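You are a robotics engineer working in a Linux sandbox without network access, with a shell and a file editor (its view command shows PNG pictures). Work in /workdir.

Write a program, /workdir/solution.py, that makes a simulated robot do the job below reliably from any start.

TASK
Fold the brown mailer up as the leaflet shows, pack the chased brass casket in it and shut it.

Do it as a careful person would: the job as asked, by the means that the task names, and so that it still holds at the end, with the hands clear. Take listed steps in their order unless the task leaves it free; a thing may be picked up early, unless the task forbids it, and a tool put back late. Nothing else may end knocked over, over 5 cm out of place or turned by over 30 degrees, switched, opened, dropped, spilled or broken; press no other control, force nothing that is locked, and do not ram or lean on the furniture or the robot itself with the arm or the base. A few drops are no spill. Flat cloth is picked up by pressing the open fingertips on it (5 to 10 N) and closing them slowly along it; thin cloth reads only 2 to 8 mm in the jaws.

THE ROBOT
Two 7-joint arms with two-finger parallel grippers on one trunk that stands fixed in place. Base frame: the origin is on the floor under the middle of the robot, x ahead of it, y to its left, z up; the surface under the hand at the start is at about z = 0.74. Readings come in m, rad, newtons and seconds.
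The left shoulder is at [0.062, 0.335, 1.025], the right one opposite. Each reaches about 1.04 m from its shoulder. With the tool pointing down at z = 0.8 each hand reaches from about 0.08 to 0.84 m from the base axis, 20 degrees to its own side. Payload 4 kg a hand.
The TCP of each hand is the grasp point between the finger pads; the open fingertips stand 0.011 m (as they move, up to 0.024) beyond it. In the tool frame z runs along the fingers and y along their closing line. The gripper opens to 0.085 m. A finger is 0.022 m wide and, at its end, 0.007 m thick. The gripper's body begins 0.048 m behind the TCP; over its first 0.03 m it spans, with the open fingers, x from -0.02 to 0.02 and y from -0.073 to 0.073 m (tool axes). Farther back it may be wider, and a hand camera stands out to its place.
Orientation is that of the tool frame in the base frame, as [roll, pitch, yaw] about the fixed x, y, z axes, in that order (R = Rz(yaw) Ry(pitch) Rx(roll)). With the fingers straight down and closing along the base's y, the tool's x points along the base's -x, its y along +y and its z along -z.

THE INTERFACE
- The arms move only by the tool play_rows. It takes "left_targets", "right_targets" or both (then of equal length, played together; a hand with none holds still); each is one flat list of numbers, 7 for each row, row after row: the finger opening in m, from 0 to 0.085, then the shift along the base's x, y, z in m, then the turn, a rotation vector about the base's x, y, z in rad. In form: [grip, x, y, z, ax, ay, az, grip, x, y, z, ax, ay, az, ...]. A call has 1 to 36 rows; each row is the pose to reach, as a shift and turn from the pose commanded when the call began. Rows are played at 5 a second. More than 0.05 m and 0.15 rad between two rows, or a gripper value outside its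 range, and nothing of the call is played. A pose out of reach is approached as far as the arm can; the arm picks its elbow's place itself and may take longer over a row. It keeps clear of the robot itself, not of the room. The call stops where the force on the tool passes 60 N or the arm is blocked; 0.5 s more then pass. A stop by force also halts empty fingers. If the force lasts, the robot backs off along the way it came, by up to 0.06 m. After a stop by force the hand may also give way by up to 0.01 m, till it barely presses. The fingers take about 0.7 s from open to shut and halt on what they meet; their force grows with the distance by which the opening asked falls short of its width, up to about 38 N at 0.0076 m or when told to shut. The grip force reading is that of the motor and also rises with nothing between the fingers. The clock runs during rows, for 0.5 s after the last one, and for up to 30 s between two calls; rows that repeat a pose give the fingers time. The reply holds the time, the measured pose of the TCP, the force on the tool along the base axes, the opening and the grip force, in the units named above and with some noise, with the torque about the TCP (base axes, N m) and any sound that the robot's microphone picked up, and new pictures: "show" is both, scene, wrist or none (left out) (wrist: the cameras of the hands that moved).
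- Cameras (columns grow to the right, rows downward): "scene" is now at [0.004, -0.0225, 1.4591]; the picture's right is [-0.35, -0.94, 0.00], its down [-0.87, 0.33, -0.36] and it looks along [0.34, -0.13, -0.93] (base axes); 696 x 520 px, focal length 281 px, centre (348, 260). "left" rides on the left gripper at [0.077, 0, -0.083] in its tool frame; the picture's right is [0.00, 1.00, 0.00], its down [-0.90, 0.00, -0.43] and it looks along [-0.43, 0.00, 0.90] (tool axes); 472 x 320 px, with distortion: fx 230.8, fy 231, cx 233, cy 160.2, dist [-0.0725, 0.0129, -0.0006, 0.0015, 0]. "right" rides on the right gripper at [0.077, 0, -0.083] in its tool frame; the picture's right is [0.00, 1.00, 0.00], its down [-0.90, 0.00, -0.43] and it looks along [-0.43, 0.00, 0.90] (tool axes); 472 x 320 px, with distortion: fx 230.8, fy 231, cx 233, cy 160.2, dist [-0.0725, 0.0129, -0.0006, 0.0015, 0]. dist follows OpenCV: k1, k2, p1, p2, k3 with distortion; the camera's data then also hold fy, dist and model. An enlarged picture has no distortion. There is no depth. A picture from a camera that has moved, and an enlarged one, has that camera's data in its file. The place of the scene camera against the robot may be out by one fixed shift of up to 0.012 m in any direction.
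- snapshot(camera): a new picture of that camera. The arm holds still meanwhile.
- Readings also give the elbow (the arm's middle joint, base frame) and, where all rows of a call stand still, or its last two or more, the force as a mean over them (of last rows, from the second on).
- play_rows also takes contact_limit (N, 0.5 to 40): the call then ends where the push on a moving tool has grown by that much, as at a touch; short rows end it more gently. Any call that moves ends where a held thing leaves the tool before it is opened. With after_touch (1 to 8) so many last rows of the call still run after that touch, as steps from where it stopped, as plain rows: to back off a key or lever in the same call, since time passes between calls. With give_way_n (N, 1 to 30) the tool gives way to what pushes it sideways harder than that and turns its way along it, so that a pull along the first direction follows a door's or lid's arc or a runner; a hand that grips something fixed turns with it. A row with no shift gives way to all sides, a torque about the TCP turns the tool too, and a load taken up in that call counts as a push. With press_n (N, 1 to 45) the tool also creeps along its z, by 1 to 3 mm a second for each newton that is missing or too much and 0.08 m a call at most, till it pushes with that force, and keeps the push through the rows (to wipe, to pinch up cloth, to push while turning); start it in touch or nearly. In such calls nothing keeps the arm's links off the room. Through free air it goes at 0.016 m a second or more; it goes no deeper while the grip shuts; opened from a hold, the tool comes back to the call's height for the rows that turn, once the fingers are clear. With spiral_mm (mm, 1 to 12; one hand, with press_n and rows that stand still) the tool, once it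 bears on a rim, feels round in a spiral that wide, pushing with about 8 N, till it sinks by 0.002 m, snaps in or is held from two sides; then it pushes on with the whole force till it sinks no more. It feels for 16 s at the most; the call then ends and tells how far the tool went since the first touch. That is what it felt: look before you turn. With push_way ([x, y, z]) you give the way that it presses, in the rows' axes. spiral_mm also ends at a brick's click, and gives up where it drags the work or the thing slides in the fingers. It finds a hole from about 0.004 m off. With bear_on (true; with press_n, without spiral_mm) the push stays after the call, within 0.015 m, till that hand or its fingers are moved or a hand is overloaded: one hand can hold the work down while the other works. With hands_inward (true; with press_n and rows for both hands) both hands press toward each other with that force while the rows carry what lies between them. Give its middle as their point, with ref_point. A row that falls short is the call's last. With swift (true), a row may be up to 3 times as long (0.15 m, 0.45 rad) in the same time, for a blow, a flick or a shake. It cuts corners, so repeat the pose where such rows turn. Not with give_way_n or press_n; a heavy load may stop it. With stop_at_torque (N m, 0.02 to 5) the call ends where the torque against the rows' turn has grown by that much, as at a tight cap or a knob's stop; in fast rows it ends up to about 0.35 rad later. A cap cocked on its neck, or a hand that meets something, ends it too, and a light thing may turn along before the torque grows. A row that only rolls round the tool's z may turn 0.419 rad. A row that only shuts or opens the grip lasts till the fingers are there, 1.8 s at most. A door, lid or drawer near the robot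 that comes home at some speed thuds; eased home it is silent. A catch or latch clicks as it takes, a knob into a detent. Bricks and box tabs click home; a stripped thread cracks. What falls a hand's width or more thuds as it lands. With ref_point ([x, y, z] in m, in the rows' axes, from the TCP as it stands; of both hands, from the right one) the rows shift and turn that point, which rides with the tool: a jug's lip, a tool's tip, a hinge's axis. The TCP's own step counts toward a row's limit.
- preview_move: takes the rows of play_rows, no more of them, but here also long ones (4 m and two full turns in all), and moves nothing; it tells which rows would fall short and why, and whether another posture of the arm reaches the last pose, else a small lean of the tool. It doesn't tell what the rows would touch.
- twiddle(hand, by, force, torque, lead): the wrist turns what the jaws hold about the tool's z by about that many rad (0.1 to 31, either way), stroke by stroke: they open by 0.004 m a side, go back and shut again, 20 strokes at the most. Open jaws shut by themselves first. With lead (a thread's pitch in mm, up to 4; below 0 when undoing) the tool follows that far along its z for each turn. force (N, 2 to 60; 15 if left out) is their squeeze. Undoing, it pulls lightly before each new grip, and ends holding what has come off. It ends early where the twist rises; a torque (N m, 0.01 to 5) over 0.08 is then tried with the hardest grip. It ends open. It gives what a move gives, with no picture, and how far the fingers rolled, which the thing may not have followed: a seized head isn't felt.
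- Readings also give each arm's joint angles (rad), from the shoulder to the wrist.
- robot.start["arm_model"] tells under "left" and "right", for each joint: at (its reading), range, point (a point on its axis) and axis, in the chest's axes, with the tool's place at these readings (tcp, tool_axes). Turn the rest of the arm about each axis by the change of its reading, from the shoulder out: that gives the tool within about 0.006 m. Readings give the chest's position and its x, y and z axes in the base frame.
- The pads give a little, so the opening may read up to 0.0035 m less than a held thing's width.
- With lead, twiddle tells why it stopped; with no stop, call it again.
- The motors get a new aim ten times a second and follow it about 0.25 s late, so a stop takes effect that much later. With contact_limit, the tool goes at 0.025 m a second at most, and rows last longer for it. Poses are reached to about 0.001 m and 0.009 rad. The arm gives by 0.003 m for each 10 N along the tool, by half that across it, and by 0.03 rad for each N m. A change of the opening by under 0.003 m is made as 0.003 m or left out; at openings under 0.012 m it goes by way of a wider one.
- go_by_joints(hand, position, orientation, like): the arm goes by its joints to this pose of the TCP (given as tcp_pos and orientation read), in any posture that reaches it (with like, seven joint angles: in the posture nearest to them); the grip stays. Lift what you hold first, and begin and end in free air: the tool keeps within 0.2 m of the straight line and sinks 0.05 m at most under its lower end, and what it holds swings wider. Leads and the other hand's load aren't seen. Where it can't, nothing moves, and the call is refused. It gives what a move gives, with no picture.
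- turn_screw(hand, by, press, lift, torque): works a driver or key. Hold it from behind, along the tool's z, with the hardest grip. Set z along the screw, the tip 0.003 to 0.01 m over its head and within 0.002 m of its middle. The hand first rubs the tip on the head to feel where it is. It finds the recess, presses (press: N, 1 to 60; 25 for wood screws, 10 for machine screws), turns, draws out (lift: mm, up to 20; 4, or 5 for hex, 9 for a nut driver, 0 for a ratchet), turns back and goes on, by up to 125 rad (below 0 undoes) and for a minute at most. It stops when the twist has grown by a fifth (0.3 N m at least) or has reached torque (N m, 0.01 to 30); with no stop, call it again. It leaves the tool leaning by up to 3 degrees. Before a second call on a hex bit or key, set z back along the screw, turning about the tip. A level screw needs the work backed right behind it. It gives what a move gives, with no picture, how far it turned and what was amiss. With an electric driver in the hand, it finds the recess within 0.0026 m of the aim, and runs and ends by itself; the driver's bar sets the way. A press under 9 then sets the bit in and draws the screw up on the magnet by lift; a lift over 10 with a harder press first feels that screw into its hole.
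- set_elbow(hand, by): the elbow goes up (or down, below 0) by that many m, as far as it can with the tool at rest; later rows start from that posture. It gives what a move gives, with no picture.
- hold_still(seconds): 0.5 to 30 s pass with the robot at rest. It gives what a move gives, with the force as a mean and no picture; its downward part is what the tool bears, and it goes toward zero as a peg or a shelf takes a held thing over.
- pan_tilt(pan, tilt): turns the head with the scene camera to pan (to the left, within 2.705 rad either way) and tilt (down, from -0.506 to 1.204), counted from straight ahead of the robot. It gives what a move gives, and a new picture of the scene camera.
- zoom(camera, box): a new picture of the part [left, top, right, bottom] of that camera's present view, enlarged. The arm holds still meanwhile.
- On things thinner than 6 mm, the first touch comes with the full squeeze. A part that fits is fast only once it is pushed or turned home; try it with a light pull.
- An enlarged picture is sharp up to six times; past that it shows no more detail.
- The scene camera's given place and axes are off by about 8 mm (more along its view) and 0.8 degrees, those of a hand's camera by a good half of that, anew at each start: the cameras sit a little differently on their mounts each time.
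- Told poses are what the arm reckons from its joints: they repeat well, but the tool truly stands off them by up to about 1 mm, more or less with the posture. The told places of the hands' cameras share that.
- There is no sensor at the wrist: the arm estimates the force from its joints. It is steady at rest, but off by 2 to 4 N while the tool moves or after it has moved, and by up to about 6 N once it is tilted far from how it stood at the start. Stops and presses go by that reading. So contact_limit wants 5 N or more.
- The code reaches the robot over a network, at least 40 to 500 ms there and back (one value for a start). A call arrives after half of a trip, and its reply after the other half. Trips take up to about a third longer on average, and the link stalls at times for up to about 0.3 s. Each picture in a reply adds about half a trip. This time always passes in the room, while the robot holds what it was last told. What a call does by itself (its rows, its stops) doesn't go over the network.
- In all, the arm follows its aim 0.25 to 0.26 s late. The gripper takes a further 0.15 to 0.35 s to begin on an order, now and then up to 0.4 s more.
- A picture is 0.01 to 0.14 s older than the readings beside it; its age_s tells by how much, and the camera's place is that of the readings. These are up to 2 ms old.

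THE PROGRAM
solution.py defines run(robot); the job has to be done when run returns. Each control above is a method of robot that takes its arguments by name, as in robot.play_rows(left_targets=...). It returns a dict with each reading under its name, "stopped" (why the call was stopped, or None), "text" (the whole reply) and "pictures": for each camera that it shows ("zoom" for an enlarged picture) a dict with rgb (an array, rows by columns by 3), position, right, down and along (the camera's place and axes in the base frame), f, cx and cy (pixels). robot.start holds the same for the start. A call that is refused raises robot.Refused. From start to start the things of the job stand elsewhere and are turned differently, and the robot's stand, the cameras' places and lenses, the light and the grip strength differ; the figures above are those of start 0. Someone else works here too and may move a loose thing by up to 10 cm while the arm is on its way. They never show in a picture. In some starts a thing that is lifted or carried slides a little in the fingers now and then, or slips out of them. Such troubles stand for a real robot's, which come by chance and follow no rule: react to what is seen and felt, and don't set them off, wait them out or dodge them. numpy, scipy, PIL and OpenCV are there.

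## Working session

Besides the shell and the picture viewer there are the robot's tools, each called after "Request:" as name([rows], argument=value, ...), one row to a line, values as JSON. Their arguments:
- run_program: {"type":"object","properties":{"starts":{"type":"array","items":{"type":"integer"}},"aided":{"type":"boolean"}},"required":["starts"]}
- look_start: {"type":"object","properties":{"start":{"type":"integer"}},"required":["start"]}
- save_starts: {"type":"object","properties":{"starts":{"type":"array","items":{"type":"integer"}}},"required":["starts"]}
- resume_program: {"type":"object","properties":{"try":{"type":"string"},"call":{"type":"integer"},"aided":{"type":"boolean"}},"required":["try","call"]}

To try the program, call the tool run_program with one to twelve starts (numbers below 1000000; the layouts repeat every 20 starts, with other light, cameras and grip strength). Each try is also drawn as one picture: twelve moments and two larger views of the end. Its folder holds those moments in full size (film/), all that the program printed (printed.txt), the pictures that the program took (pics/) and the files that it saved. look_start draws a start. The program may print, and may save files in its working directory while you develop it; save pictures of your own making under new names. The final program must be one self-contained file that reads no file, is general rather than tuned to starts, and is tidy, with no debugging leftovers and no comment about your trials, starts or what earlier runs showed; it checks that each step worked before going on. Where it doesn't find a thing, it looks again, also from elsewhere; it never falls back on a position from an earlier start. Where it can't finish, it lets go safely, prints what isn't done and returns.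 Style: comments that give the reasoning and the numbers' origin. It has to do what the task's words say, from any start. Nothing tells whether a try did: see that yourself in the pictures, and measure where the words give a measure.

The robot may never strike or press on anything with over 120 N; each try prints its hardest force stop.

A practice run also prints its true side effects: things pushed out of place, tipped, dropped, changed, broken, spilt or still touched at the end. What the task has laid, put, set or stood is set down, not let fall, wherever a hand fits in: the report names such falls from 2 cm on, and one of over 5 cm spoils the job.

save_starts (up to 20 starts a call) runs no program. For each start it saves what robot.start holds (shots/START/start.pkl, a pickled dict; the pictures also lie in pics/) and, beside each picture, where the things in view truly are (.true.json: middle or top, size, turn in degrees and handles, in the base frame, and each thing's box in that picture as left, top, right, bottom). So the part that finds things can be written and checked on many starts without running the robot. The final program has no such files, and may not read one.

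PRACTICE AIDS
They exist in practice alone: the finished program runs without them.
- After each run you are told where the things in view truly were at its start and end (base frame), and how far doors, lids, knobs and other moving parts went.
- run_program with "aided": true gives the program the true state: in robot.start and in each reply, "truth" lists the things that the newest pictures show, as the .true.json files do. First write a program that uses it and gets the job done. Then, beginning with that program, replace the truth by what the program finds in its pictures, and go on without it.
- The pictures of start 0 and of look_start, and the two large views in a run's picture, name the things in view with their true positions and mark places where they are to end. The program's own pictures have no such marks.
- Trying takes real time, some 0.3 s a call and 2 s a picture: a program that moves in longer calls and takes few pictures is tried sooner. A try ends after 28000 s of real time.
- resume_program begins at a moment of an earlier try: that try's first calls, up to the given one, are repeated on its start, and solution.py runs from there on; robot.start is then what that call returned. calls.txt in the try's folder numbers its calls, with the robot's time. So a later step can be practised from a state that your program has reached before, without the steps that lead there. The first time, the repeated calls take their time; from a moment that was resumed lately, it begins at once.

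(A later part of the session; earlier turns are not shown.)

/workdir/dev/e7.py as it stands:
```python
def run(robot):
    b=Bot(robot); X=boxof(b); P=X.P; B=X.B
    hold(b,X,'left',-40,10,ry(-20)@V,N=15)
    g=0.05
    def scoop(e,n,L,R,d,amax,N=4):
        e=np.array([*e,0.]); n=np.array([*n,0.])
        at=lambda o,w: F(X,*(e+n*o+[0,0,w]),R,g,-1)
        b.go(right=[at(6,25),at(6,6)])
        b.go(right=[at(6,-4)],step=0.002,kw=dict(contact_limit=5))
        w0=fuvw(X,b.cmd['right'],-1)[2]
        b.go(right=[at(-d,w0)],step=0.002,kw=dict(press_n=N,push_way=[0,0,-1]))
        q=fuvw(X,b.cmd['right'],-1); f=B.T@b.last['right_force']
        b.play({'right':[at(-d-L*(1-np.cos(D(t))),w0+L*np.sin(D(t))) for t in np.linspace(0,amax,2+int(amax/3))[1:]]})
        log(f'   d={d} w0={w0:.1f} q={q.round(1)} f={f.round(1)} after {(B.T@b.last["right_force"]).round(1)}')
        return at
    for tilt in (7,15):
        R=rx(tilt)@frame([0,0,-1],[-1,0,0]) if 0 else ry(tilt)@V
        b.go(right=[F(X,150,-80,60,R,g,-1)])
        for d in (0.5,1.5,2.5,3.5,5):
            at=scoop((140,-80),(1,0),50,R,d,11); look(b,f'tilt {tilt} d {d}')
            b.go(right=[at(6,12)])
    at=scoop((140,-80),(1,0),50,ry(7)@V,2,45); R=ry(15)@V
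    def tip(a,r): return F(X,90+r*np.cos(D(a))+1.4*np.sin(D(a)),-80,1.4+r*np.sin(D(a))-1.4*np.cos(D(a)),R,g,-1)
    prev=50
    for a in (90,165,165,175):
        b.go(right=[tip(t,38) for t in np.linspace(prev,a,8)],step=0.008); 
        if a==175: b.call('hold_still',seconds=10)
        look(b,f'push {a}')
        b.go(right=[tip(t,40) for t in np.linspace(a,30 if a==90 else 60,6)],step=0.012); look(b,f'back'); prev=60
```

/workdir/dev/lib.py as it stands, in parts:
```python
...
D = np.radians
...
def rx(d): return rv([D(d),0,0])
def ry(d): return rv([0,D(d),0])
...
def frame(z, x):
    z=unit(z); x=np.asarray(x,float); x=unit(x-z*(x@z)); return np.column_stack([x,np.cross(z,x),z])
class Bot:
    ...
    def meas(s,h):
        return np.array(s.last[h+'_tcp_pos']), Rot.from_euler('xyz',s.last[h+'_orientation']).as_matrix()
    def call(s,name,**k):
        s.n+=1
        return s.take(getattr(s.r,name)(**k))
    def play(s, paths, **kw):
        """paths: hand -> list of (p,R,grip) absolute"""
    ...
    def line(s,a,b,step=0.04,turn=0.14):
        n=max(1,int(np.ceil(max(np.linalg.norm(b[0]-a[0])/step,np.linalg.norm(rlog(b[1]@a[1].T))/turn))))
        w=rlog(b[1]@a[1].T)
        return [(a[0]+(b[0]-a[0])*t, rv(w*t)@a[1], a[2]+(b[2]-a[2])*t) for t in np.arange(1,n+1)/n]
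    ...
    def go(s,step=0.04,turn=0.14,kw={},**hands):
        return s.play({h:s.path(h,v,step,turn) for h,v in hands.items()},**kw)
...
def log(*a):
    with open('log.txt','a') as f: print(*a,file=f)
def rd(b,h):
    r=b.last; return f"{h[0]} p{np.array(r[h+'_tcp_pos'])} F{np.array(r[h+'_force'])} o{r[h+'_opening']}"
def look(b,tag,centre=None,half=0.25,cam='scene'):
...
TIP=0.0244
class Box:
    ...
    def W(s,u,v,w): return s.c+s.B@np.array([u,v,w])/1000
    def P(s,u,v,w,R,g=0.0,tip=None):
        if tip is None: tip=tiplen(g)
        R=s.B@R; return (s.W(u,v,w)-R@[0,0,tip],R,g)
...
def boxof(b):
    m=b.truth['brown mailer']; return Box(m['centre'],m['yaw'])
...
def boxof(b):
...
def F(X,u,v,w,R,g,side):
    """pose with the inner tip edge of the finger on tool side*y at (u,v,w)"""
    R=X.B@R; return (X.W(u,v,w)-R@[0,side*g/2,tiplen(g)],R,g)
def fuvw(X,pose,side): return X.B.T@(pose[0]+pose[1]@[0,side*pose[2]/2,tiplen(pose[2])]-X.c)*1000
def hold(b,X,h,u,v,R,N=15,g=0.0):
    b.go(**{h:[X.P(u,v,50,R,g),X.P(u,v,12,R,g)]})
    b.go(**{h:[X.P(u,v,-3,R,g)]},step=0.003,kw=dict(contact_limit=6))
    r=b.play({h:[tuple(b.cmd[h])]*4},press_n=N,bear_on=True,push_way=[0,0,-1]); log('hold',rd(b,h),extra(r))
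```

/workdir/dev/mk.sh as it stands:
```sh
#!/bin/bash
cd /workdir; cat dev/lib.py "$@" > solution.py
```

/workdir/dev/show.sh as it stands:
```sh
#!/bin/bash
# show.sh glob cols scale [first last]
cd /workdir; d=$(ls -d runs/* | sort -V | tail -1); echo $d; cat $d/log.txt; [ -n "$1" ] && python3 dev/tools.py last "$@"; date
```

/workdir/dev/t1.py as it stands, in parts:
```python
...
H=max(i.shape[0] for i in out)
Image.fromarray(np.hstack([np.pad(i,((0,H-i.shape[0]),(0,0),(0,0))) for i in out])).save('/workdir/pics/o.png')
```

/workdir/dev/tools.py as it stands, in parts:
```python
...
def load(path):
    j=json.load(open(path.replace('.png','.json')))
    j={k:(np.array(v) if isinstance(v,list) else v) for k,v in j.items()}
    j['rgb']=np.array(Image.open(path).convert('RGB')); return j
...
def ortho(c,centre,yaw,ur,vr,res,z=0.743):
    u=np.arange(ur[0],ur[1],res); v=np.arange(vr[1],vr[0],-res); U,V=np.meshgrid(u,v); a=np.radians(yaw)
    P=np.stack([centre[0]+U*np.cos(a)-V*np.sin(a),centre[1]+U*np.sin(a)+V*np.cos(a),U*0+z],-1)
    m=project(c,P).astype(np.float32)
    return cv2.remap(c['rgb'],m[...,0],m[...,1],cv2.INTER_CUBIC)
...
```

```bash
cd /workdir && python3 - <<'EOF'
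s=open('dev/e7.py').read()
s=s.replace("for tilt in (7,15):","b.go(right=[F(X,150,-80,60,V,g,-1)])\n    for tilt in ():").replace("ry(7)@V,2,45)","ry(7)@V,3.5,45)")
s+='''
    b.go(right=[F(X,250,-80,120,V,g,-1)],left=[P(-40,10,40,ry(-20)@V)])
    b.go(left=[P(0,0,40,V,0.085)])
    hold(b,X,'left',0,0,V,N=10,g=0.085)
    X2=Box(X.c[:2]+[-0.06,-0.03],np.degrees(np.arctan2(B[1,0],B[0,0]))+35)
    b.go(left=[X2.P(0,0,2.8,V,0.085)],step=0.01,turn=0.05,kw=dict(press_n=10,push_way=[0,0,-1]))
    b.go(left=[X2.P(0,0,100,V,0.085)]); look(b,'moved'); log(X2.c,np.degrees(np.arctan2(X2.B[1,0],X2.B[0,0])))
'''
open('dev/e7.py','w').write(s)
EOF
dev/mk.sh dev/e7.py
```

```text
(no output)
```

Request:
run_program(starts=[12,13,38], aided=true)

```text
start 12: the program ran to its end; ended at 70 s after 33 calls; force stops 0; side effects: none; picture: runs/013_start12/film.png
truly, at the start (base frame, m): brown mailer middle [0.465, -0.12, 0.741], turned -109.0 degrees; chased brass casket middle [0.531, 0.255, 0.756], turned -119.0 degrees; brown mailer inside top [0.468, -0.121, 0.743], turned -109.0 degrees; brown mailer right back ear middle [0.505, -0.254, 0.741], turned to 0.0 degrees (shut 90.0, open 0.0); brown mailer right wall top middle [0.415, -0.266, 0.741], turned to 0.0 degrees (shut 90.0, open 0.0); brown mailer right outer wall middle [0.425, -0.235, 0.741], turned to -0.0 degrees (shut 90.0, open 0.0); brown mailer right inner wall middle [0.405, -0.295, 0.741], turned to 0.0 degrees (shut 90.0, open 0.0); brown mailer left inner wall middle [0.524, 0.055, 0.741], turned to 0.0 degrees (shut 90.0, open 0.0); brown mailer right lid wing middle [0.587, -0.27, 0.741], turned to 0.0 degrees (shut 90.0, open 0.0); brown mailer right front ear middle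 [0.351, -0.201, 0.741], turned to -0.0 degrees (shut 90.0, open 0.0); brown mailer left wall top middle [0.514, 0.026, 0.741], turned to 0.0 degrees (shut 90.0, open 0.0); brown mailer back wall middle [0.543, -0.147, 0.741], turned to -0.0 degrees (shut 90.0, open 0.0); brown mailer left front ear middle [0.425, 0.014, 0.741], turned to -0.0 degrees (shut 90.0, open 0.0); brown mailer left outer wall middle [0.504, -0.004, 0.741], turned to -0.0 degrees (shut 90.0, open 0.0); brown mailer lid middle [0.619, -0.173, 0.741], turned to -0.0 degrees (shut 90.0, open 0.0); brown mailer front wall middle [0.387, -0.093, 0.741], turned to 0.0 degrees (shut 90.0, open 0.0)
truly, at the end (base frame, m): brown mailer middle [0.419, -0.135, 0.742], turned -98.0 degrees; chased brass casket middle [0.531, 0.255, 0.756], turned -119.0 degrees; brown mailer inside top [0.423, -0.136, 0.743], turned -98.0 degrees; brown mailer front wall middle [0.337, -0.124, 0.742], turned to 0.1 degrees (shut 90.0, open 0.0); brown mailer right front ear middle [0.327, -0.208, 0.765], turned to 103.4 degrees (shut 90.0, open 0.0); brown mailer back wall middle [0.5, -0.147, 0.741], turned to 0.0 degrees (shut 90.0, open 0.0); brown mailer right outer wall middle [0.402, -0.256, 0.742], turned to 0.1 degrees (shut 90.0, open 0.0); brown mailer right back ear middle [0.483, -0.259, 0.742], turned to 0.0 degrees (shut 90.0, open 0.0); brown mailer right wall top middle [0.397, -0.288, 0.742], turned to -0.0 degrees (shut 90.0, open 0.0); brown mailer left outer wall middle [0.435, -0.014, 0.742], turned to 0.0 degrees (shut 90.0, open 0.0); brown mailer right inner wall middle [0.393, -0.319, 0.742], turned to -0.0 degrees (shut 90.0, open 0.0); brown mailer left front ear middle [0.354, -0.012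, 0.742], turned to 0.0 degrees (shut 90.0, open 0.0); brown mailer left back ear middle [0.515, -0.034, 0.742], turned to 0.1 degrees (shut 90.0, open 0.0); brown mailer left wall top middle [0.44, 0.017, 0.742], turned to -0.0 degrees (shut 90.0, open 0.0); brown mailer lid middle [0.581, -0.158, 0.742], turned to 0.0 degrees (shut 90.0, open 0.0); brown mailer right lid wing middle [0.567, -0.26, 0.742], turned to 0.0 degrees (shut 90.0, open 0.0)
truly, parts that move: brown mailer right back ear turns from 90 (shut) to 0 (open) degrees: 0 at the start, 0 to 0 on the way, 0 at the end; brown mailer right wall top turns from 90 (shut) to 0 (open) degrees: 0 at the start, 0 to 0 on the way, -0 at the end; brown mailer right outer wall turns from 90 (shut) to 0 (open) degrees: -0 at the start, -0 to 0.1 on the way, 0.1 at the end; brown mailer right inner wall turns from 90 (shut) to 0 (open) degrees: 0 at the start, 0 to 0 on the way, -0 at the end; brown mailer left inner wall turns from 90 (shut) to 0 (open) degrees: 0 at the start, 0 to 0 on the way, -0 at the end; brown mailer right lid wing turns from 90 (shut) to 0 (open) degrees: 0 at the start, 0 to 0 on the way, 0 at the end; brown mailer right front ear turns from 90 (shut) to 0 (open) degrees: -0 at the start, -0 to 172 on the way, 103.4 at the end; brown mailer left wall top turns from 90 (shut) to 0 (open) degrees: 0 at the start, 0 to 0 on the way, -0 at the end

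start 13: the program ran to its end; ended at 77 s after 33 calls; force stops 0; side effects: none; picture: runs/013_start13/film.png
truly, at the start (base frame, m): brown mailer middle [0.444, -0.134, 0.741], turned -101.0 degrees; chased brass casket middle [0.419, 0.208, 0.756], turned 87.0 degrees; brown mailer inside top [0.448, -0.135, 0.743], turned -101.0 degrees; brown mailer right back ear middle [0.501, -0.261, 0.741], turned to 0.0 degrees (shut 90.0, open 0.0); brown mailer right lid wing middle [0.585, -0.267, 0.741], turned to 0.0 degrees (shut 90.0, open 0.0); brown mailer back wall middle [0.525, -0.15, 0.741], turned to -0.0 degrees (shut 90.0, open 0.0); brown mailer right outer wall middle [0.42, -0.253, 0.741], turned to -0.0 degrees (shut 90.0, open 0.0); brown mailer lid middle [0.604, -0.166, 0.741], turned to -0.0 degrees (shut 90.0, open 0.0); brown mailer right wall top middle [0.414, -0.285, 0.741], turned to 0.0 degrees (shut 90.0, open 0.0); brown mailer right inner wall middle [0.407, -0.315, 0.741], turned to 0.0 degrees (shut 90.0, open 0.0); brown mailer tuck flap middle [0.68, -0.181, 0.741], turned to -0.0 degrees (shut 90.0, open 0.0); brown mailer right front ear middle [0.342, -0.229, 0.741], turned to -0.0 degrees (shut 90.0, open 0.0); brown mailer left lid wing middle [0.625, -0.065, 0.741], turned to 0.0 degrees (shut 90.0, open 0.0); brown mailer front wall middle [0.363, -0.118, 0.741], turned to 0.0 degrees (shut 90.0, open 0.0); brown mailer left inner wall middle [0.48, 0.048, 0.741], turned to 0.0 degrees (shut 90.0, open 0.0); brown mailer left back ear middle [0.545, -0.038, 0.741], turned to 0.0 degrees (shut 90.0, open 0.0)
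truly, at the end (base frame, m): brown mailer middle [0.4, -0.15, 0.741], turned -90.0 degrees; chased brass casket middle [0.419, 0.208, 0.756], turned 87.0 degrees; brown mailer inside top [0.404, -0.15, 0.743], turned -90.0 degrees; brown mailer front wall middle [0.318, -0.149, 0.742], turned to 0.0 degrees (shut 90.0, open 0.0); brown mailer right front ear middle [0.318, -0.233, 0.765], turned to 103.4 degrees (shut 90.0, open 0.0); brown mailer back wall middle [0.483, -0.15, 0.741], turned to -0.0 degrees (shut 90.0, open 0.0); brown mailer right outer wall middle [0.399, -0.272, 0.742], turned to 0.1 degrees (shut 90.0, open 0.0); brown mailer right inner wall middle [0.399, -0.335, 0.742], turned to -0.0 degrees (shut 90.0, open 0.0); brown mailer right wall top middle [0.399, -0.304, 0.742], turned to -0.0 degrees (shut 90.0, open 0.0); brown mailer left outer wall middle [0.401, -0.028, 0.742], turned to 0.0 degrees (shut 90.0, open 0.0); brown mailer right back ear middle [0.481, -0.264, 0.742], turned to 0.0 degrees (shut 90.0, open 0.0); brown mailer left front ear middle [0.32, -0.036, 0.742], turned to 0.0 degrees (shut 90.0, open 0.0); brown mailer left back ear middle [0.482, -0.037, 0.742], turned to 0.0 degrees (shut 90.0, open 0.0); brown mailer left wall top middle [0.401, 0.004, 0.742], turned to -0.0 degrees (shut 90.0, open 0.0); brown mailer lid middle [0.564, -0.151, 0.741], turned to 0.0 degrees (shut 90.0, open 0.0); brown mailer left inner wall middle [0.402, 0.035, 0.742], turned to -0.0 degrees (shut 90.0, open 0.0)
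truly, parts that move: brown mailer right back ear turns from 90 (shut) to 0 (open) degrees: 0 at the start, 0 to 0 on the way, 0 at the end; brown mailer right lid wing turns from 90 (shut) to 0 (open) degrees: 0 at the start, 0 to 0 on the way, 0 at the end; brown mailer back wall turns from 90 (shut) to 0 (open) degrees: -0 at the start, -0 to -0 on the way, -0 at the end; brown mailer right outer wall turns from 90 (shut) to 0 (open) degrees: -0 at the start, -0 to 0.1 on the way, 0.1 at the end; brown mailer lid turns from 90 (shut) to 0 (open) degrees: -0 at the start, -0 to -0 on the way, 0 at the end; brown mailer right wall top turns from 90 (shut) to 0 (open) degrees: 0 at the start, 0 to 0 on the way, -0 at the end; brown mailer right inner wall turns from 90 (shut) to 0 (open) degrees: 0 at the start, 0 to 0 on the way, -0 at the end; brown mailer tuck flap turns from 90 (shut) to 0 (open) degrees: -0 at the start, -0 to -0 on the way, -0 at the end

start 38: the program ran to its end; ended at 72 s after 33 calls; force stops 0; side effects: none; picture: runs/013_start38/film.png
truly, at the start (base frame, m): brown mailer middle [0.434, -0.125, 0.741], turned -94.0 degrees; chased brass casket middle [0.466, 0.178, 0.756], turned 32.0 degrees; brown mailer inside top [0.438, -0.126, 0.743], turned -94.0 degrees; brown mailer left inner wall middle [0.447, 0.059, 0.741], turned to 0.0 degrees (shut 90.0, open 0.0); brown mailer right inner wall middle [0.421, -0.31, 0.741], turned to 0.0 degrees (shut 90.0, open 0.0); brown mailer right wall top middle [0.424, -0.279, 0.741], turned to 0.0 degrees (shut 90.0, open 0.0); brown mailer left wall top middle [0.445, 0.028, 0.741], turned to 0.0 degrees (shut 90.0, open 0.0); brown mailer right back ear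 middle [0.507, -0.244, 0.741], turned to 0.0 degrees (shut 90.0, open 0.0); brown mailer right outer wall middle [0.426, -0.247, 0.741], turned to -0.0 degrees (shut 90.0, open 0.0); brown mailer left outer wall middle [0.443, -0.004, 0.741], turned to -0.0 degrees (shut 90.0, open 0.0); brown mailer right lid wing middle [0.591, -0.239, 0.741], turned to 0.0 degrees (shut 90.0, open 0.0); brown mailer left front ear middle [0.361, -0.007, 0.741], turned to -0.0 degrees (shut 90.0, open 0.0); brown mailer left back ear middle [0.523, -0.018, 0.741], turned to 0.0 degrees (shut 90.0, open 0.0); brown mailer right front ear middle [0.345, -0.233, 0.741], turned to -0.0 degrees (shut 90.0, open 0.0); brown mailer back wall middle [0.517, -0.131, 0.741], turned to -0.0 degrees (shut 90.0, open 0.0); brown mailer lid middle [0.597, -0.137, 0.741], turned to -0.0 degrees (shut 90.0, open 0.0)
truly, at the end (base frame, m): brown mailer middle [0.391, -0.142, 0.742], turned -83.0 degrees; chased brass casket middle [0.466, 0.178, 0.756], turned 32.0 degrees; brown mailer inside top [0.395, -0.141, 0.743], turned -83.0 degrees; brown mailer front wall middle [0.309, -0.151, 0.742], turned to 0.0 degrees (shut 90.0, open 0.0); brown mailer right front ear middle [0.32, -0.235, 0.765], turned to 103.4 degrees (shut 90.0, open 0.0); brown mailer back wall middle [0.473, -0.132, 0.742], turned to 0.0 degrees (shut 90.0, open 0.0); brown mailer right outer wall middle [0.405, -0.263, 0.742], turned to 0.1 degrees (shut 90.0, open 0.0); brown mailer left outer wall middle [0.377, -0.021, 0.742], turned to 0.0 degrees (shut 90.0, open 0.0); brown mailer left front ear middle [0.297, -0.039, 0.742], turned to 0.0 degrees (shut 90.0, open 0.0); brown mailer right inner wall middle [0.412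, -0.326, 0.742], turned to -0.0 degrees (shut 90.0, open 0.0); brown mailer right back ear middle [0.485, -0.245, 0.742], turned to 0.0 degrees (shut 90.0, open 0.0); brown mailer right wall top middle [0.409, -0.295, 0.742], turned to -0.0 degrees (shut 90.0, open 0.0); brown mailer left back ear middle [0.458, -0.02, 0.742], turned to 0.0 degrees (shut 90.0, open 0.0); brown mailer left wall top middle [0.373, 0.011, 0.742], turned to -0.0 degrees (shut 90.0, open 0.0); brown mailer lid middle [0.553, -0.123, 0.741], turned to -0.0 degrees (shut 90.0, open 0.0); brown mailer left inner wall middle [0.37, 0.042, 0.742], turned to -0.0 degrees (shut 90.0, open 0.0)
truly, parts that move: brown mailer left inner wall turns from 90 (shut) to 0 (open) degrees: 0 at the start, 0 to 0 on the way, -0 at the end; brown mailer right inner wall turns from 90 (shut) to 0 (open) degrees: 0 at the start, 0 to 0 on the way, -0 at the end; brown mailer right wall top turns from 90 (shut) to 0 (open) degrees: 0 at the start, 0 to 0 on the way, -0 at the end; brown mailer left wall top turns from 90 (shut) to 0 (open) degrees: 0 at the start, 0 to 0 on the way, -0 at the end; brown mailer right back ear turns from 90 (shut) to 0 (open) degrees: 0 at the start, 0 to 0 on the way, 0 at the end; brown mailer right outer wall turns from 90 (shut) to 0 (open) degrees: -0 at the start, -0 to 0.1 on the way, 0.1 at the end; brown mailer left outer wall turns from 90 (shut) to 0 (open) degrees: -0 at the start, -0 to -0 on the way, 0 at the end; brown mailer right lid wing turns from 90 (shut) to 0 (open) degrees: 0 at the start, 0 to 0 on the way, 0 at the end
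```

```bash
cd /workdir; for d in runs/013*; do echo $d; grep -v 'STOP\|hold' $d/log.txt | sed '/moved/!s/\[0\.[0-9]*, .*//' | tr '\n' ';' ; done
```

```text
runs/013_start12
   d=3.5 w0=-0.2 q=[139.3 -79.6  -0.6] f=[4.5 0.7 4.6] after [ 5.8 -1.6  3.6];10 push 90 RFE=81 ;12 back RFE=43 ;14 push 165 RFE=162 ;16 back RFE=86 ;18 push 165 RFE=162 ;20 back RFE=90 ;23 push 175 RFE=172 ;25 back RFE=104 ;   OFF 26 left 0.0092 0.005 left joints allow a turn about the tool's z of: ;   OFF 27 left 0.0084 0.008 left joints allow a turn about the tool's z of: ;   OFF 28 left 0.0092 0.007 left joints allow a turn about the tool's z of: ;33 moved RFE=103 [0.419, -0.135, 0.742] -98.0 0;[ 0.4047 -0.1499  0.74  ] -73.85814481235586;runs/013_start13
   d=3.5 w0=0.2 q=[138.8 -80.5  -0.1] f=[ 5.2 -0.8  3.2] after [ 4.8 -3.1  2.7];10 push 90 RFE=74 ;12 back RFE=42 ;14 push 165 RFE=163 ;16 back RFE=88 ;18 push 165 RFE=164 ;20 back RFE=92 ;23 push 175 RFE=172 ;25 back RFE=104 ;   OFF 26 left 0.0082 0.002 left joints allow a turn about the tool's z of: [1.222, -6.283] | right joints allow a turn about the tool's z of: [6.109, -1.745];   OFF 27 left 0.0086 0.003 left joints allow a turn about the tool's z of: [1.047, -6.109];   OFF 28 left 0.0085 0.003 left joints allow a turn about the tool's z of: [1.222, -6.109];   OFF 32 left 0.0064 0.014 left joints allow a turn about the tool's z of: [1.92, -5.411];33 moved RFE=103 [0.4, -0.15, 0.741] -90.0 0;[ 0.3838 -0.1637  0.74  ] -66.30283231238747;runs/013_start38
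   d=3.5 w0=0.4 q=[139.5 -80.1   0.4] f=[6.6 0.2 4.6] after [ 6.  -1.   5.1];10 push 90 RFE=81 ;12 back RFE=43 ;14 push 165 RFE=164 ;16 back RFE=87 ;18 push 165 RFE=164 ;20 back RFE=92 ;23 push 175 RFE=172 ;25 back RFE=104 ;   OFF 26 left 0.0082 0.002 left joints allow a turn about the tool's z of: [1.396, -6.283] | right joints allow a turn about the tool's z of: [6.283, -1.571];   OFF 27 left 0.0087 0.004 left joints allow a turn about the tool's z of: [1.222, -6.109];   OFF 28 left 0.0083 0.004 left joints allow a turn about the tool's z of: [1.396, -6.109];33 moved RFE=103 [0.391, -0.142, 0.742] -83.0 0;[ 0.3742 -0.1554  0.74  ] -58.97281140489643;
```

```bash
cd /workdir
cat > dev/e8.py <<'EOF'
def run(robot):
    b=Bot(robot); X=Box([0.435,-0.1255],-94); P=X.P; B=X.B
    g=0.045; R=ry(15)@V
    def tip(a,r): return F(X,90+r*np.cos(D(a))+1.4*np.sin(D(a)),-80,1.4+r*np.sin(D(a))-1.4*np.cos(D(a)),R,g,-1)
    b.go(right=[F(X,155,-80,30,R,g,-1),F(X,155,-80,6,R,g,-1),F(X,141,-80,6,R,g,-1)])
    b.go(right=[F(X,135,-80,6,R,g,-1),tip(30,42),tip(50,40)],step=0.004)
    prev=40
    for a,ts in ((92,(0.5,2,5,15,30)),(120,(0.5,5,15,30)),(140,(0.5,5,15))):
        for t in ts:
            b.go(right=[tip(x,38) for x in np.linspace(prev,a,5)],step=0.012); 
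            b.call('hold_still',seconds=t)
            if t==0.5: look(b,f'push {a}')
            prev=a*0.55-12
            b.go(right=[tip(x,40) for x in np.linspace(a,prev,5)],step=0.015); look(b,f'held {t}')
    b.call('hold_still',seconds=30); look(b,'rest 30')
    # bend back with the inner finger
    def tip2(a,r): return F(X,90+r*np.cos(D(a))-1.4*np.sin(D(a)),-80,1.4+r*np.sin(D(a))+1.4*np.cos(D(a)),V,g,1)
    b.go(right=[F(X,140,-80,70,V,g,-1),tip2(125,70),tip2(125,40)])
    for a in (70,45,20):
        b.go(right=[tip2(x,40) for x in np.linspace(110,a,6)],step=0.012); look(b,f'pull {a}')
        b.go(right=[tip2(x,40) for x in np.linspace(a,110,6)],step=0.012); look(b,f'free')
EOF
dev/mk.sh dev/e8.py
```

```text
(no output)
```

Request:
resume_program(try="008_start18", call=28, aided=true)

```text
start 18: the program ran to its end; ended at 256 s after 69 calls; force stops 0; side effects: mailer is still touched; picture: runs/014_start18/film.png
truly, at the start (base frame, m): brown mailer middle [0.434, -0.125, 0.741], turned -94.0 degrees; chased brass casket middle [0.466, 0.178, 0.756], turned 32.0 degrees; brown mailer inside top [0.438, -0.126, 0.743], turned -94.0 degrees; brown mailer right back ear middle [0.507, -0.244, 0.741], turned to 0.0 degrees (shut 90.0, open 0.0); brown mailer right outer wall middle [0.426, -0.247, 0.741], turned to -0.0 degrees (shut 90.0, open 0.0); brown mailer right wall top middle [0.424, -0.279, 0.741], turned to 0.0 degrees (shut 90.0, open 0.0); brown mailer right inner wall middle [0.422, -0.31, 0.741], turned to 0.0 degrees (shut 90.0, open 0.0); brown mailer right lid wing middle [0.591, -0.239, 0.741], turned to 0.0 degrees (shut 90.0, open 0.0); brown mailer back wall middle [0.517, -0.131, 0.741],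 turned to -0.0 degrees (shut 90.0, open 0.0); brown mailer right front ear middle [0.346, -0.233, 0.741], turned to -0.0 degrees (shut 90.0, open 0.0); brown mailer left inner wall middle [0.447, 0.059, 0.741], turned to 0.0 degrees (shut 90.0, open 0.0); brown mailer lid middle [0.597, -0.137, 0.741], turned to -0.0 degrees (shut 90.0, open 0.0); brown mailer left wall top middle [0.445, 0.028, 0.741], turned to 0.0 degrees (shut 90.0, open 0.0); brown mailer front wall middle [0.352, -0.12, 0.741], turned to 0.0 degrees (shut 90.0, open 0.0); brown mailer left back ear middle [0.523, -0.018, 0.741], turned to 0.0 degrees (shut 90.0, open 0.0); brown mailer left outer wall middle [0.443, -0.004, 0.741], turned to -0.0 degrees (shut 90.0, open 0.0)
truly, at the end (base frame, m): brown mailer middle [0.435, -0.126, 0.741], turned -94.0 degrees; chased brass casket middle [0.466, 0.178, 0.756], turned 32.0 degrees; brown mailer inside top [0.439, -0.127, 0.743], turned -94.0 degrees; brown mailer right front ear middle [0.347, -0.227, 0.758], turned to 45.4 degrees (shut 90.0, open 0.0); brown mailer left outer wall middle [0.444, -0.005, 0.741], turned to 0.0 degrees (shut 90.0, open 0.0); brown mailer back wall middle [0.518, -0.132, 0.741], turned to 0.0 degrees (shut 90.0, open 0.0); brown mailer front wall middle [0.353, -0.12, 0.741], turned to 0.0 degrees (shut 90.0, open 0.0); brown mailer right outer wall middle [0.426, -0.248, 0.741], turned to 0.0 degrees (shut 90.0, open 0.0); brown mailer left back ear middle [0.524, -0.019, 0.741], turned to 0.0 degrees (shut 90.0, open 0.0); brown mailer right wall top middle [0.424, -0.28, 0.741], turned to -0.0 degrees (shut 90.0, open 0.0); brown mailer left front ear middle [0.363, -0.007, 0.741], turned to 0.0 degrees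 (shut 90.0, open 0.0); brown mailer left wall top middle [0.446, 0.027, 0.741], turned to -0.0 degrees (shut 90.0, open 0.0); brown mailer right inner wall middle [0.422, -0.311, 0.741], turned to 0.0 degrees (shut 90.0, open 0.0); brown mailer left inner wall middle [0.449, 0.058, 0.741], turned to 0.0 degrees (shut 90.0, open 0.0); brown mailer lid middle [0.598, -0.138, 0.741], turned to -0.0 degrees (shut 90.0, open 0.0); brown mailer right back ear middle [0.508, -0.246, 0.741], turned to 0.0 degrees (shut 90.0, open 0.0)
truly, parts that move: brown mailer right back ear turns from 90 (shut) to 0 (open) degrees: 0 at the start, 0 to 0 on the way, 0 at the end; brown mailer right outer wall turns from 90 (shut) to 0 (open) degrees: -0 at the start, -0 to -0 on the way, 0 at the end; brown mailer right wall top turns from 90 (shut) to 0 (open) degrees: 0 at the start, 0 to 0 on the way, -0 at the end; brown mailer right inner wall turns from 90 (shut) to 0 (open) degrees: 0 at the start, 0 to 0 on the way, 0 at the end; brown mailer right lid wing turns from 90 (shut) to 0 (open) degrees: 0 at the start, 0 to 0 on the way, 0 at the end; brown mailer back wall turns from 90 (shut) to 0 (open) degrees: -0 at the start, -0 to -0 on the way, 0 at the end; brown mailer right front ear turns from 90 (shut) to 0 (open) degrees: -0 at the start, -0 to 138.9 on the way, 45.4 at the end; brown mailer left inner wall turns from 90 (shut) to 0 (open) degrees: 0 at the start, 0 to 0 on the way, 0 at the end
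```

```bash
cd /workdir; dev/show.sh | sed 's/\[0\.[0-9]*, .*//' | tr '\n' ';'
```

```text
runs/014_start18;6 push 92 RFE=89 ;8 held 0.5 RFE=47 ;12 held 2 RFE=50 ;16 held 5 RFE=52 ;20 held 15 RFE=52 ;24 held 30 RFE=52 ;27 push 120 RFE=117 ;29 held 0.5 RFE=62 ;33 held 5 RFE=68 ;37 held 15 RFE=69 ;41 held 30 RFE=69 ;44 push 140 RFE=138 ;46 held 0.5 RFE=77 ;50 held 5 RFE=82 ;54 held 15 RFE=82 ;56 rest 30 RFE=82 ;59 pull 70 RFE=71 ;61 free RFE=71 ;63 pull 45 RFE=46 ;65 free RFE=66 ;67 pull 20 RFE=20 ;69 free RFE=45 ;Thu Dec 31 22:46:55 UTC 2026;
```

```bash
cd /workdir
cat > dev/t2.py <<'EOF'
from tools import *
out=[]
for s in range(20):
    c=load(f'/workdir/shots/{s}/pics/000_scene.png')
    res=0.003
    im=ortho(c,[0,0],-90,(-0.7,0.55),(0.15,0.95),res,0.74)
    for x in (0.3,0.7): cv2.line(im,(0,int((0.95-x)/res)),(500,int((0.95-x)/res)),(0,255,255),1)
    cv2.line(im,(int(0.7/res),0),(int(0.7/res),400),(0,255,255),1)
    cv2.putText(im,str(s),(5,20),0,0.7,(255,255,0),2)
    out.append(im)
Image.fromarray(np.vstack([np.hstack(out[i:i+4]) for i in range(0,20,4)])).save('/workdir/pics/o.png')
EOF
cd dev; python3 t2.py
```

```text
(no output)
```

View /workdir/pics/o.png

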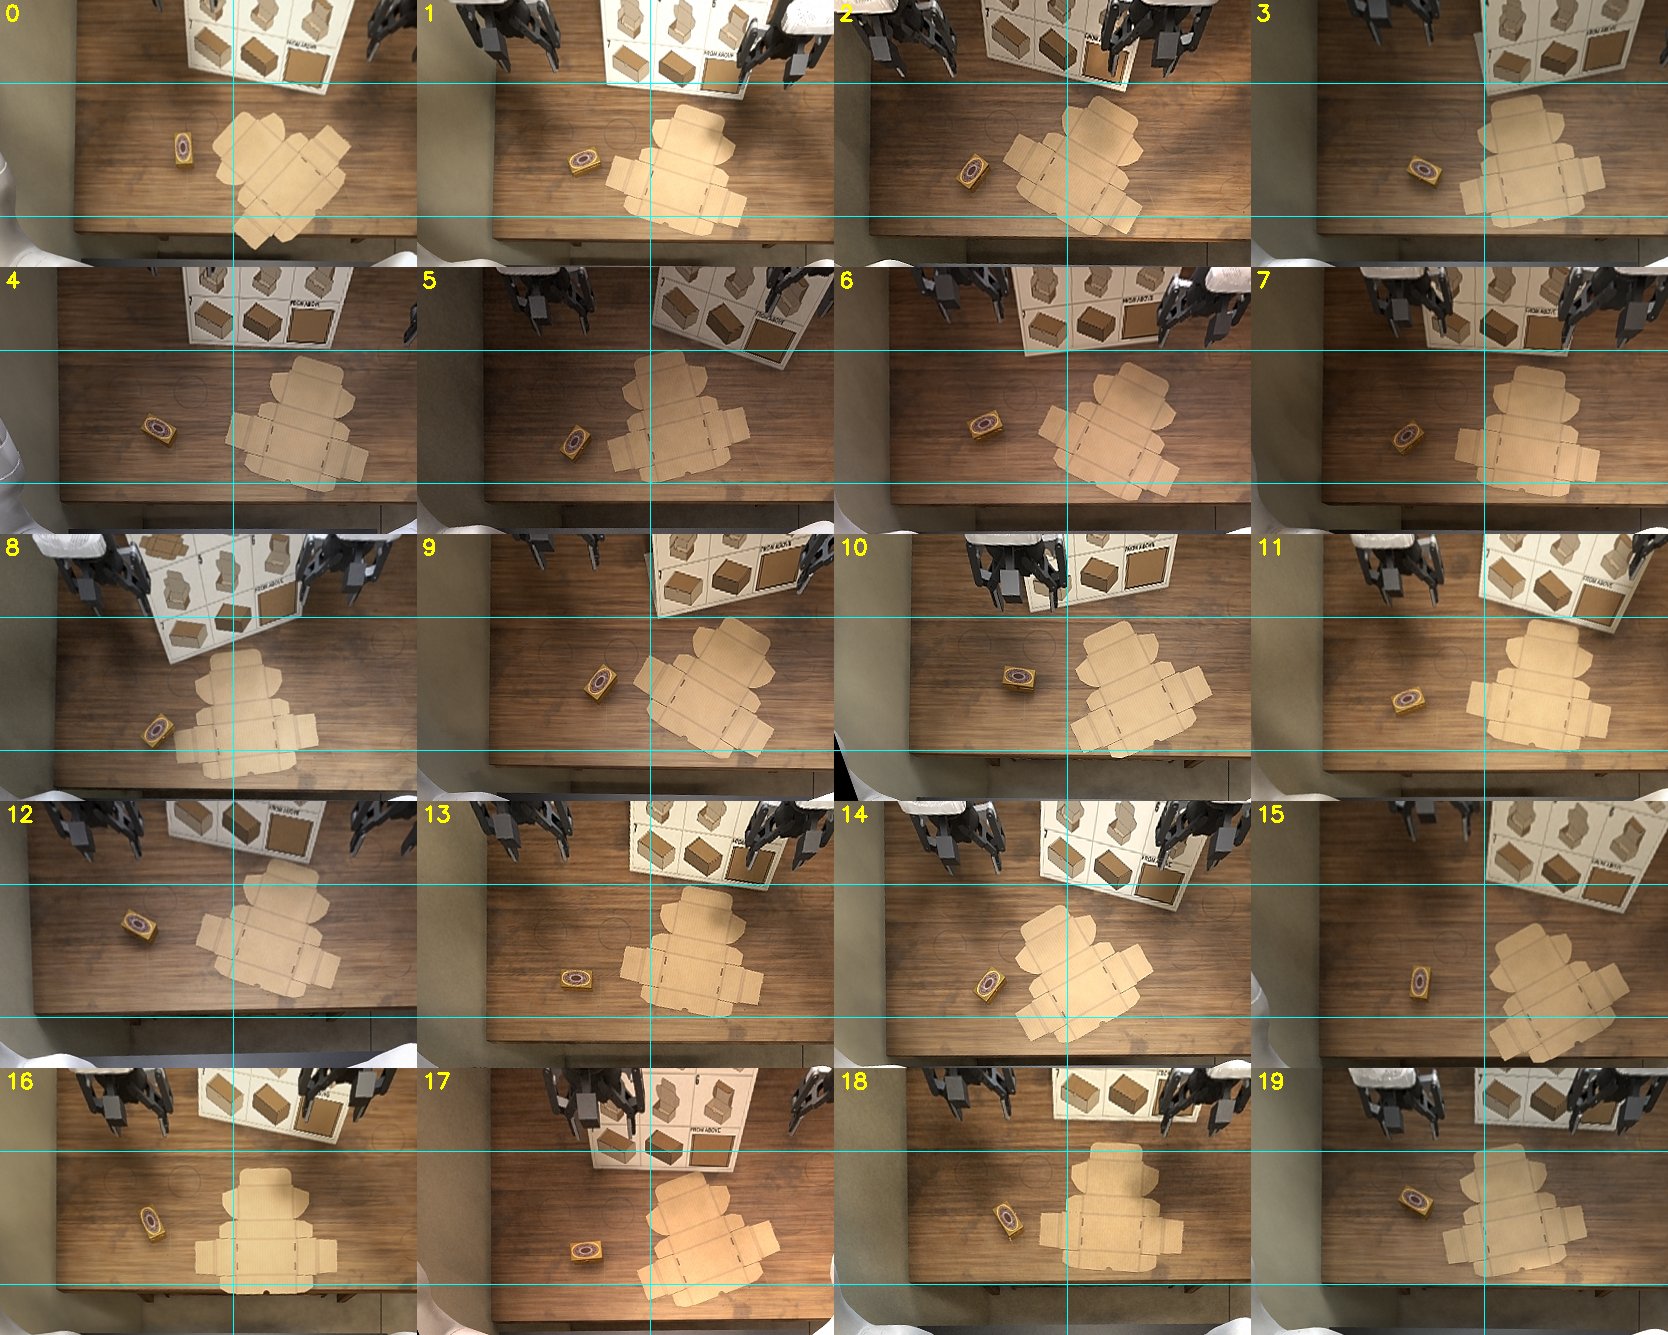

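```bash
cd /workdir
cat > dev/lib2.py <<'EOF'
def yawof(X): return np.degrees(np.arctan2(X.B[1,0],X.B[0,0]))
def sync(b,*hs):
    for h in hs: b.cmd[h][:2]=b.meas(h)
def lift(b,*hs,dz=0.02):
    b.go(**{h:[(b.cmd[h][0]+[0,0,dz],*b.cmd[h][1:])] for h in hs},step=0.01); sync(b,*hs)
DOWN=frame([0,0,-1],[-1,0,0])
def slide(b,X,X2):
    def at(Y,s,w): return (Y.W(s*122,0,w)+[0,0,TIP],DOWN,0.0)
    b.go(left=[at(X,-1,80),at(X,-1,10)],right=[at(X,1,80),at(X,1,10)])
    b.go(left=[at(X,-1,2.5)],right=[at(X,1,2.5)],step=0.004)
    n=int(max(np.linalg.norm(X2.c-X.c)/0.008,abs(yawof(X2)-yawof(X))/3,1))+1
    Ys=[Box(X.c+(X2.c-X.c)*t,yawof(X)+(yawof(X2)-yawof(X))*t) for t in np.r_[0,0,0,np.linspace(0,1,n+1),1]]
    r=b.play({'left':[at(Y,-1,2.5) for Y in Ys],'right':[at(Y,1,2.5) for Y in Ys]},press_n=7,push_way=[0,0,-1])
    log('slide',rd(b,'left'),rd(b,'right'))
    lift(b,'left','right')
def scoop(b,X,h,e,n,R,side,g=0.05,d=3.5,N=4):
    e=np.array([*e,0.]); n=np.array([*n,0.])
    at=lambda o,w: F(X,*(e+n*o+[0,0,w]),R,g,side)
    b.go(**{h:[at(6,40),at(6,6)]})
    b.go(**{h:[at(6,-4)]},step=0.002,kw=dict(contact_limit=5))
    w0=fuvw(X,b.cmd[h],side)[2]
    b.go(**{h:[at(-d,w0)]},step=0.002,kw=dict(press_n=N,push_way=[0,0,-1]))
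    log(f'   scoop w0={w0:.1f} q={fuvw(X,b.cmd[h],side).round(1)} f={(X.B.T@b.last[h+"_force"]).round(1)}')
def fb(b,X,h): return (X.B.T@b.last[h+'_force']).round(1)
def jn(b): return f"JL{np.round(b.last['left_joint angles'],2)} eL{np.round(b.last['left_elbow'],2)} JR{np.round(b.last['right_joint angles'],2)} eR{np.round(b.last['right_elbow'],2)}"
EOF
cat > dev/e9.py <<'EOF'
def run(robot):
    b=Bot(robot); X=boxof(b)
    X2=Box([0.345,-0.13],-90)
    slide(b,X,X2)
    b.go(left=[X2.P(-200,0,150,V)],right=[X2.P(200,0,150,V)])
    look(b,'slid'); log(jn(b))
EOF
dev/mk.sh dev/lib2.py dev/e9.py
```

```text
(no output)
```

Request:
run_program(starts=[0], aided=true)

```text
start 0: the program ran to its end; ended at 12 s after 6 calls; force stops 0; side effects: none; picture: runs/015_start0/film.png
truly, at the start (base frame, m): brown mailer middle [0.385, -0.175, 0.741], turned -42.0 degrees; chased brass casket middle [0.482, 0.148, 0.756], turned -176.0 degrees; brown mailer inside top [0.387, -0.172, 0.743], turned -42.0 degrees; brown mailer right inner wall middle [0.522, -0.299, 0.741], turned to 0.0 degrees (shut 90.0, open 0.0); brown mailer right wall top middle [0.499, -0.278, 0.741], turned to 0.0 degrees (shut 90.0, open 0.0); brown mailer right outer wall middle [0.475, -0.256, 0.741], turned to -0.0 degrees (shut 90.0, open 0.0); brown mailer right front ear middle [0.415, -0.311, 0.741], turned to -0.0 degrees (shut 90.0, open 0.0); brown mailer right back ear middle [0.523, -0.19, 0.741], turned to 0.0 degrees (shut 90.0, open 0.0); brown mailer right lid wing middle [0.571, -0.122, 0.741], turned to 0.0 degrees (shut 90.0, open 0.0); brown mailer tuck flap middle [0.546, 0.004, 0.741], turned to -0.0 degrees (shut 90.0, open 0.0); brown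 mailer front wall middle [0.33, -0.236, 0.741], turned to 0.0 degrees (shut 90.0, open 0.0); brown mailer back wall middle [0.44, -0.113, 0.741], turned to -0.0 degrees (shut 90.0, open 0.0); brown mailer left lid wing middle [0.418, 0.016, 0.741], turned to 0.0 degrees (shut 90.0, open 0.0); brown mailer lid middle [0.494, -0.053, 0.741], turned to -0.0 degrees (shut 90.0, open 0.0); leaflet middle [0.798, -0.084, 0.873], turned -101.0 degrees; brown mailer left back ear middle [0.355, -0.038, 0.741], turned to 0.0 degrees (shut 90.0, open 0.0)
truly, at the end (base frame, m): brown mailer middle [0.359, -0.142, 0.742], turned -73.0 degrees; chased brass casket middle [0.482, 0.148, 0.756], turned -176.0 degrees; brown mailer inside top [0.362, -0.141, 0.743], turned -73.0 degrees; brown mailer left inner wall middle [0.306, 0.036, 0.742], turned to -0.0 degrees (shut 90.0, open 0.0); brown mailer right front ear middle [0.313, -0.274, 0.742], turned to 0.0 degrees (shut 90.0, open 0.0); brown mailer right inner wall middle [0.411, -0.319, 0.742], turned to 0.0 degrees (shut 90.0, open 0.0); brown mailer left wall top middle [0.315, 0.006, 0.742], turned to 0.1 degrees (shut 90.0, open 0.0); brown mailer right wall top middle [0.402, -0.289, 0.742], turned to 0.1 degrees (shut 90.0, open 0.0); brown mailer right outer wall middle [0.393, -0.259, 0.742], turned to 0.0 degrees (shut 90.0, open 0.0); brown mailer left outer wall middle [0.324, -0.025, 0.742], turned to -0.0 degrees (shut 90.0, open 0.0); brown mailer left back ear middle [0.404, -0.01, 0.742], turned to 0.0 degrees (shut 90.0, open 0.0); brown mailer left lid wing middle [0.487, 0.003, 0.742], turned to 0.0 degrees (shut 90.0, open 0.0); brown mailer left front ear middle [0.248, -0.056, 0.742], turned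 to 0.0 degrees (shut 90.0, open 0.0); brown mailer right back ear middle [0.469, -0.228, 0.742], turned to 0.0 degrees (shut 90.0, open 0.0); brown mailer front wall middle [0.28, -0.165, 0.742], turned to 0.0 degrees (shut 90.0, open 0.0); brown mailer back wall middle [0.438, -0.118, 0.742], turned to 0.0 degrees (shut 90.0, open 0.0)
truly, parts that move: brown mailer right inner wall turns from 90 (shut) to 0 (open) degrees: 0 at the start, 0 to 0 on the way, 0 at the end; brown mailer right wall top turns from 90 (shut) to 0 (open) degrees: 0 at the start, 0 to 0.1 on the way, 0.1 at the end; brown mailer right outer wall turns from 90 (shut) to 0 (open) degrees: -0 at the start, -0 to -0 on the way, 0 at the end; brown mailer right front ear turns from 90 (shut) to 0 (open) degrees: -0 at the start, -0 to -0 on the way, 0 at the end; brown mailer right back ear turns from 90 (shut) to 0 (open) degrees: 0 at the start, 0 to 0 on the way, 0 at the end; brown mailer right lid wing turns from 90 (shut) to 0 (open) degrees: 0 at the start, 0 to 0 on the way, 0 at the end; brown mailer tuck flap turns from 90 (shut) to 0 (open) degrees: -0 at the start, -0 to -0 on the way, -0 at the end; brown mailer front wall turns from 90 (shut) to 0 (open) degrees: 0 at the start, 0 to 0 on the way, 0 at the end
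```

```bash
cd /workdir; dev/show.sh
```

```text
runs/015_start0
slide l p[ 0.3439 -0.0103  0.7667] F[-2.6 -3.1  5.5] o0.0 r p[ 0.3469 -0.2517  0.7663] F[ 4.  -1.1  7.5] o0.0
6 slid  [0.359, -0.142, 0.742] -73.0 0
JL[ 0.31  0.4  -0.57  1.9   0.27  0.91  2.13] eL[0.22 0.29 1.41] JR[-1.03  0.44 -1.33  2.17  0.54  0.93  2.52] eR[ 0.14 -0.48  1.41]
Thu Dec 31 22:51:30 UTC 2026
```

```bash
cd /workdir
cat >> dev/lib2.py <<'EOF'
def boxof(b):
    m=b.truth['brown mailer']
    piv={'back wall':(0,54),'front wall':(0,-54),'right outer wall':(93.1,0),'left outer wall':(-93.1,0)}
    A=[(0,0)]; Q=[m['centre'][:2]]
    flat={'right':0,'left':0}
    for n in b.newest:
        t=b.truth[n]
        if n in piv: A.append(piv[n]); Q.append(t['pivot'][:2])
        for sd,s in (('right',1),('left',-1)):
            o=b.truth.get(sd+' outer wall',{})
            if abs(o.get('now',9))<2:
                if n==sd+' wall top': A.append((s*150.2,0)); Q.append(t['pivot'][:2])
                if n==sd+' inner wall': A.append((s*157,0)); Q.append(t['pivot'][:2])
    if len(A)<3: return Box(m['centre'],m['yaw'])
    A=np.array(A)@[1,1j]/1000; Q=np.array(Q)@[1,1j]
    k=np.sum((Q-Q.mean())*np.conj(A-A.mean())); k/=abs(k); c=Q.mean()-k*A.mean()
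    return Box([c.real,c.imag],np.degrees(np.angle(k)))
def park(b,X,*hs,w=160):
    b.go(**{h:[(b.cmd[h][0]*[1,1,0]+[0,0,max(b.cmd[h][0][2],0.74+w/1000)],*b.cmd[h][1:]),X.P({'left':-200,'right':220}[h],-20,w,V)] for h in hs})
cs=lambda a: np.array([np.cos(D(a)),np.sin(D(a))])
EOF
cat > dev/e9.py <<'EOF'
def run(robot):
    b=Bot(robot); X=boxof(b)
    X2=Box([0.345,-0.13],-90)
    for k in range(4):
        if np.linalg.norm(X.c-X2.c)<0.006 and abs(yawof(X)+90)<2: break
        slide(b,X,Box(X.c+1.4*(X2.c-X.c),yawof(X)+1.4*(-90-yawof(X))) if k else X2)
        park(b,X2,'left','right')
        look(b,'slid'); X=boxof(b)
    hold(b,X,'left',-55,-25,ry(-25)@V,N=20)
    U=frame([0,0,-1],[-1,0,0])  # y=+v
    R=rx(-7)@U; g=0.05; u=25
    b.go(right=[F(X,u,272,100,R,g,1)]); log(jn(b))
    scoop(b,X,'right',(u,265.5),(0,1),R,1,d=3)
    b.play({'right':[F(X,u,*(np.array([215.5,0.5])+47.5*cs(a)),R,g,1) for a in np.linspace(0,75,26)[1:]]})
    look(b,'tuck up',half=0.3)
    b.go(right=[F(X,u,218,42,U,g,1),F(X,u,218,24,U,g,1),X.P(u,215.5,24,U,g)],step=0.008)
    b.go(right=[X.P(u,215.5,22,U,g-0.01*k) for k in range(6)]+[X.P(u,215.5,22,U,0)]*2)
    log(rd(b,'right')); look(b,'pinched',half=0.3)
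    def chain(a,l,t):  # absolute angles of wall, lid, tuck
        q=np.array([54,1.4])+57*cs(a)+104.5*cs(l)+20.6*cs(t)
        return X.P(u,*q,rx(t-90)@U,0)
    def run_chain(a,c,n):
        b.go(right=[chain(*(np.array(a)+(np.array(c)-a)*t)) for t in np.linspace(0,1,n+1)[1:]])
        log(c,fb(b,X,'right'),fb(b,X,'left'),jn(b)); look(b,'chain',half=0.3); return c
    s=(0,0,90)
    for c in ((40,60,90),(80,100,100),(110,130,120)): s=run_chain(s,c,10)
    b.call('hold_still',seconds=3)
    for c in ((45,45,80),(55,40,80),(90,55,80),(130,85,90),(157,105,100)): s=run_chain(s,c,10)
EOF
dev/mk.sh dev/lib2.py dev/e9.py
```

```text
(no output)
```

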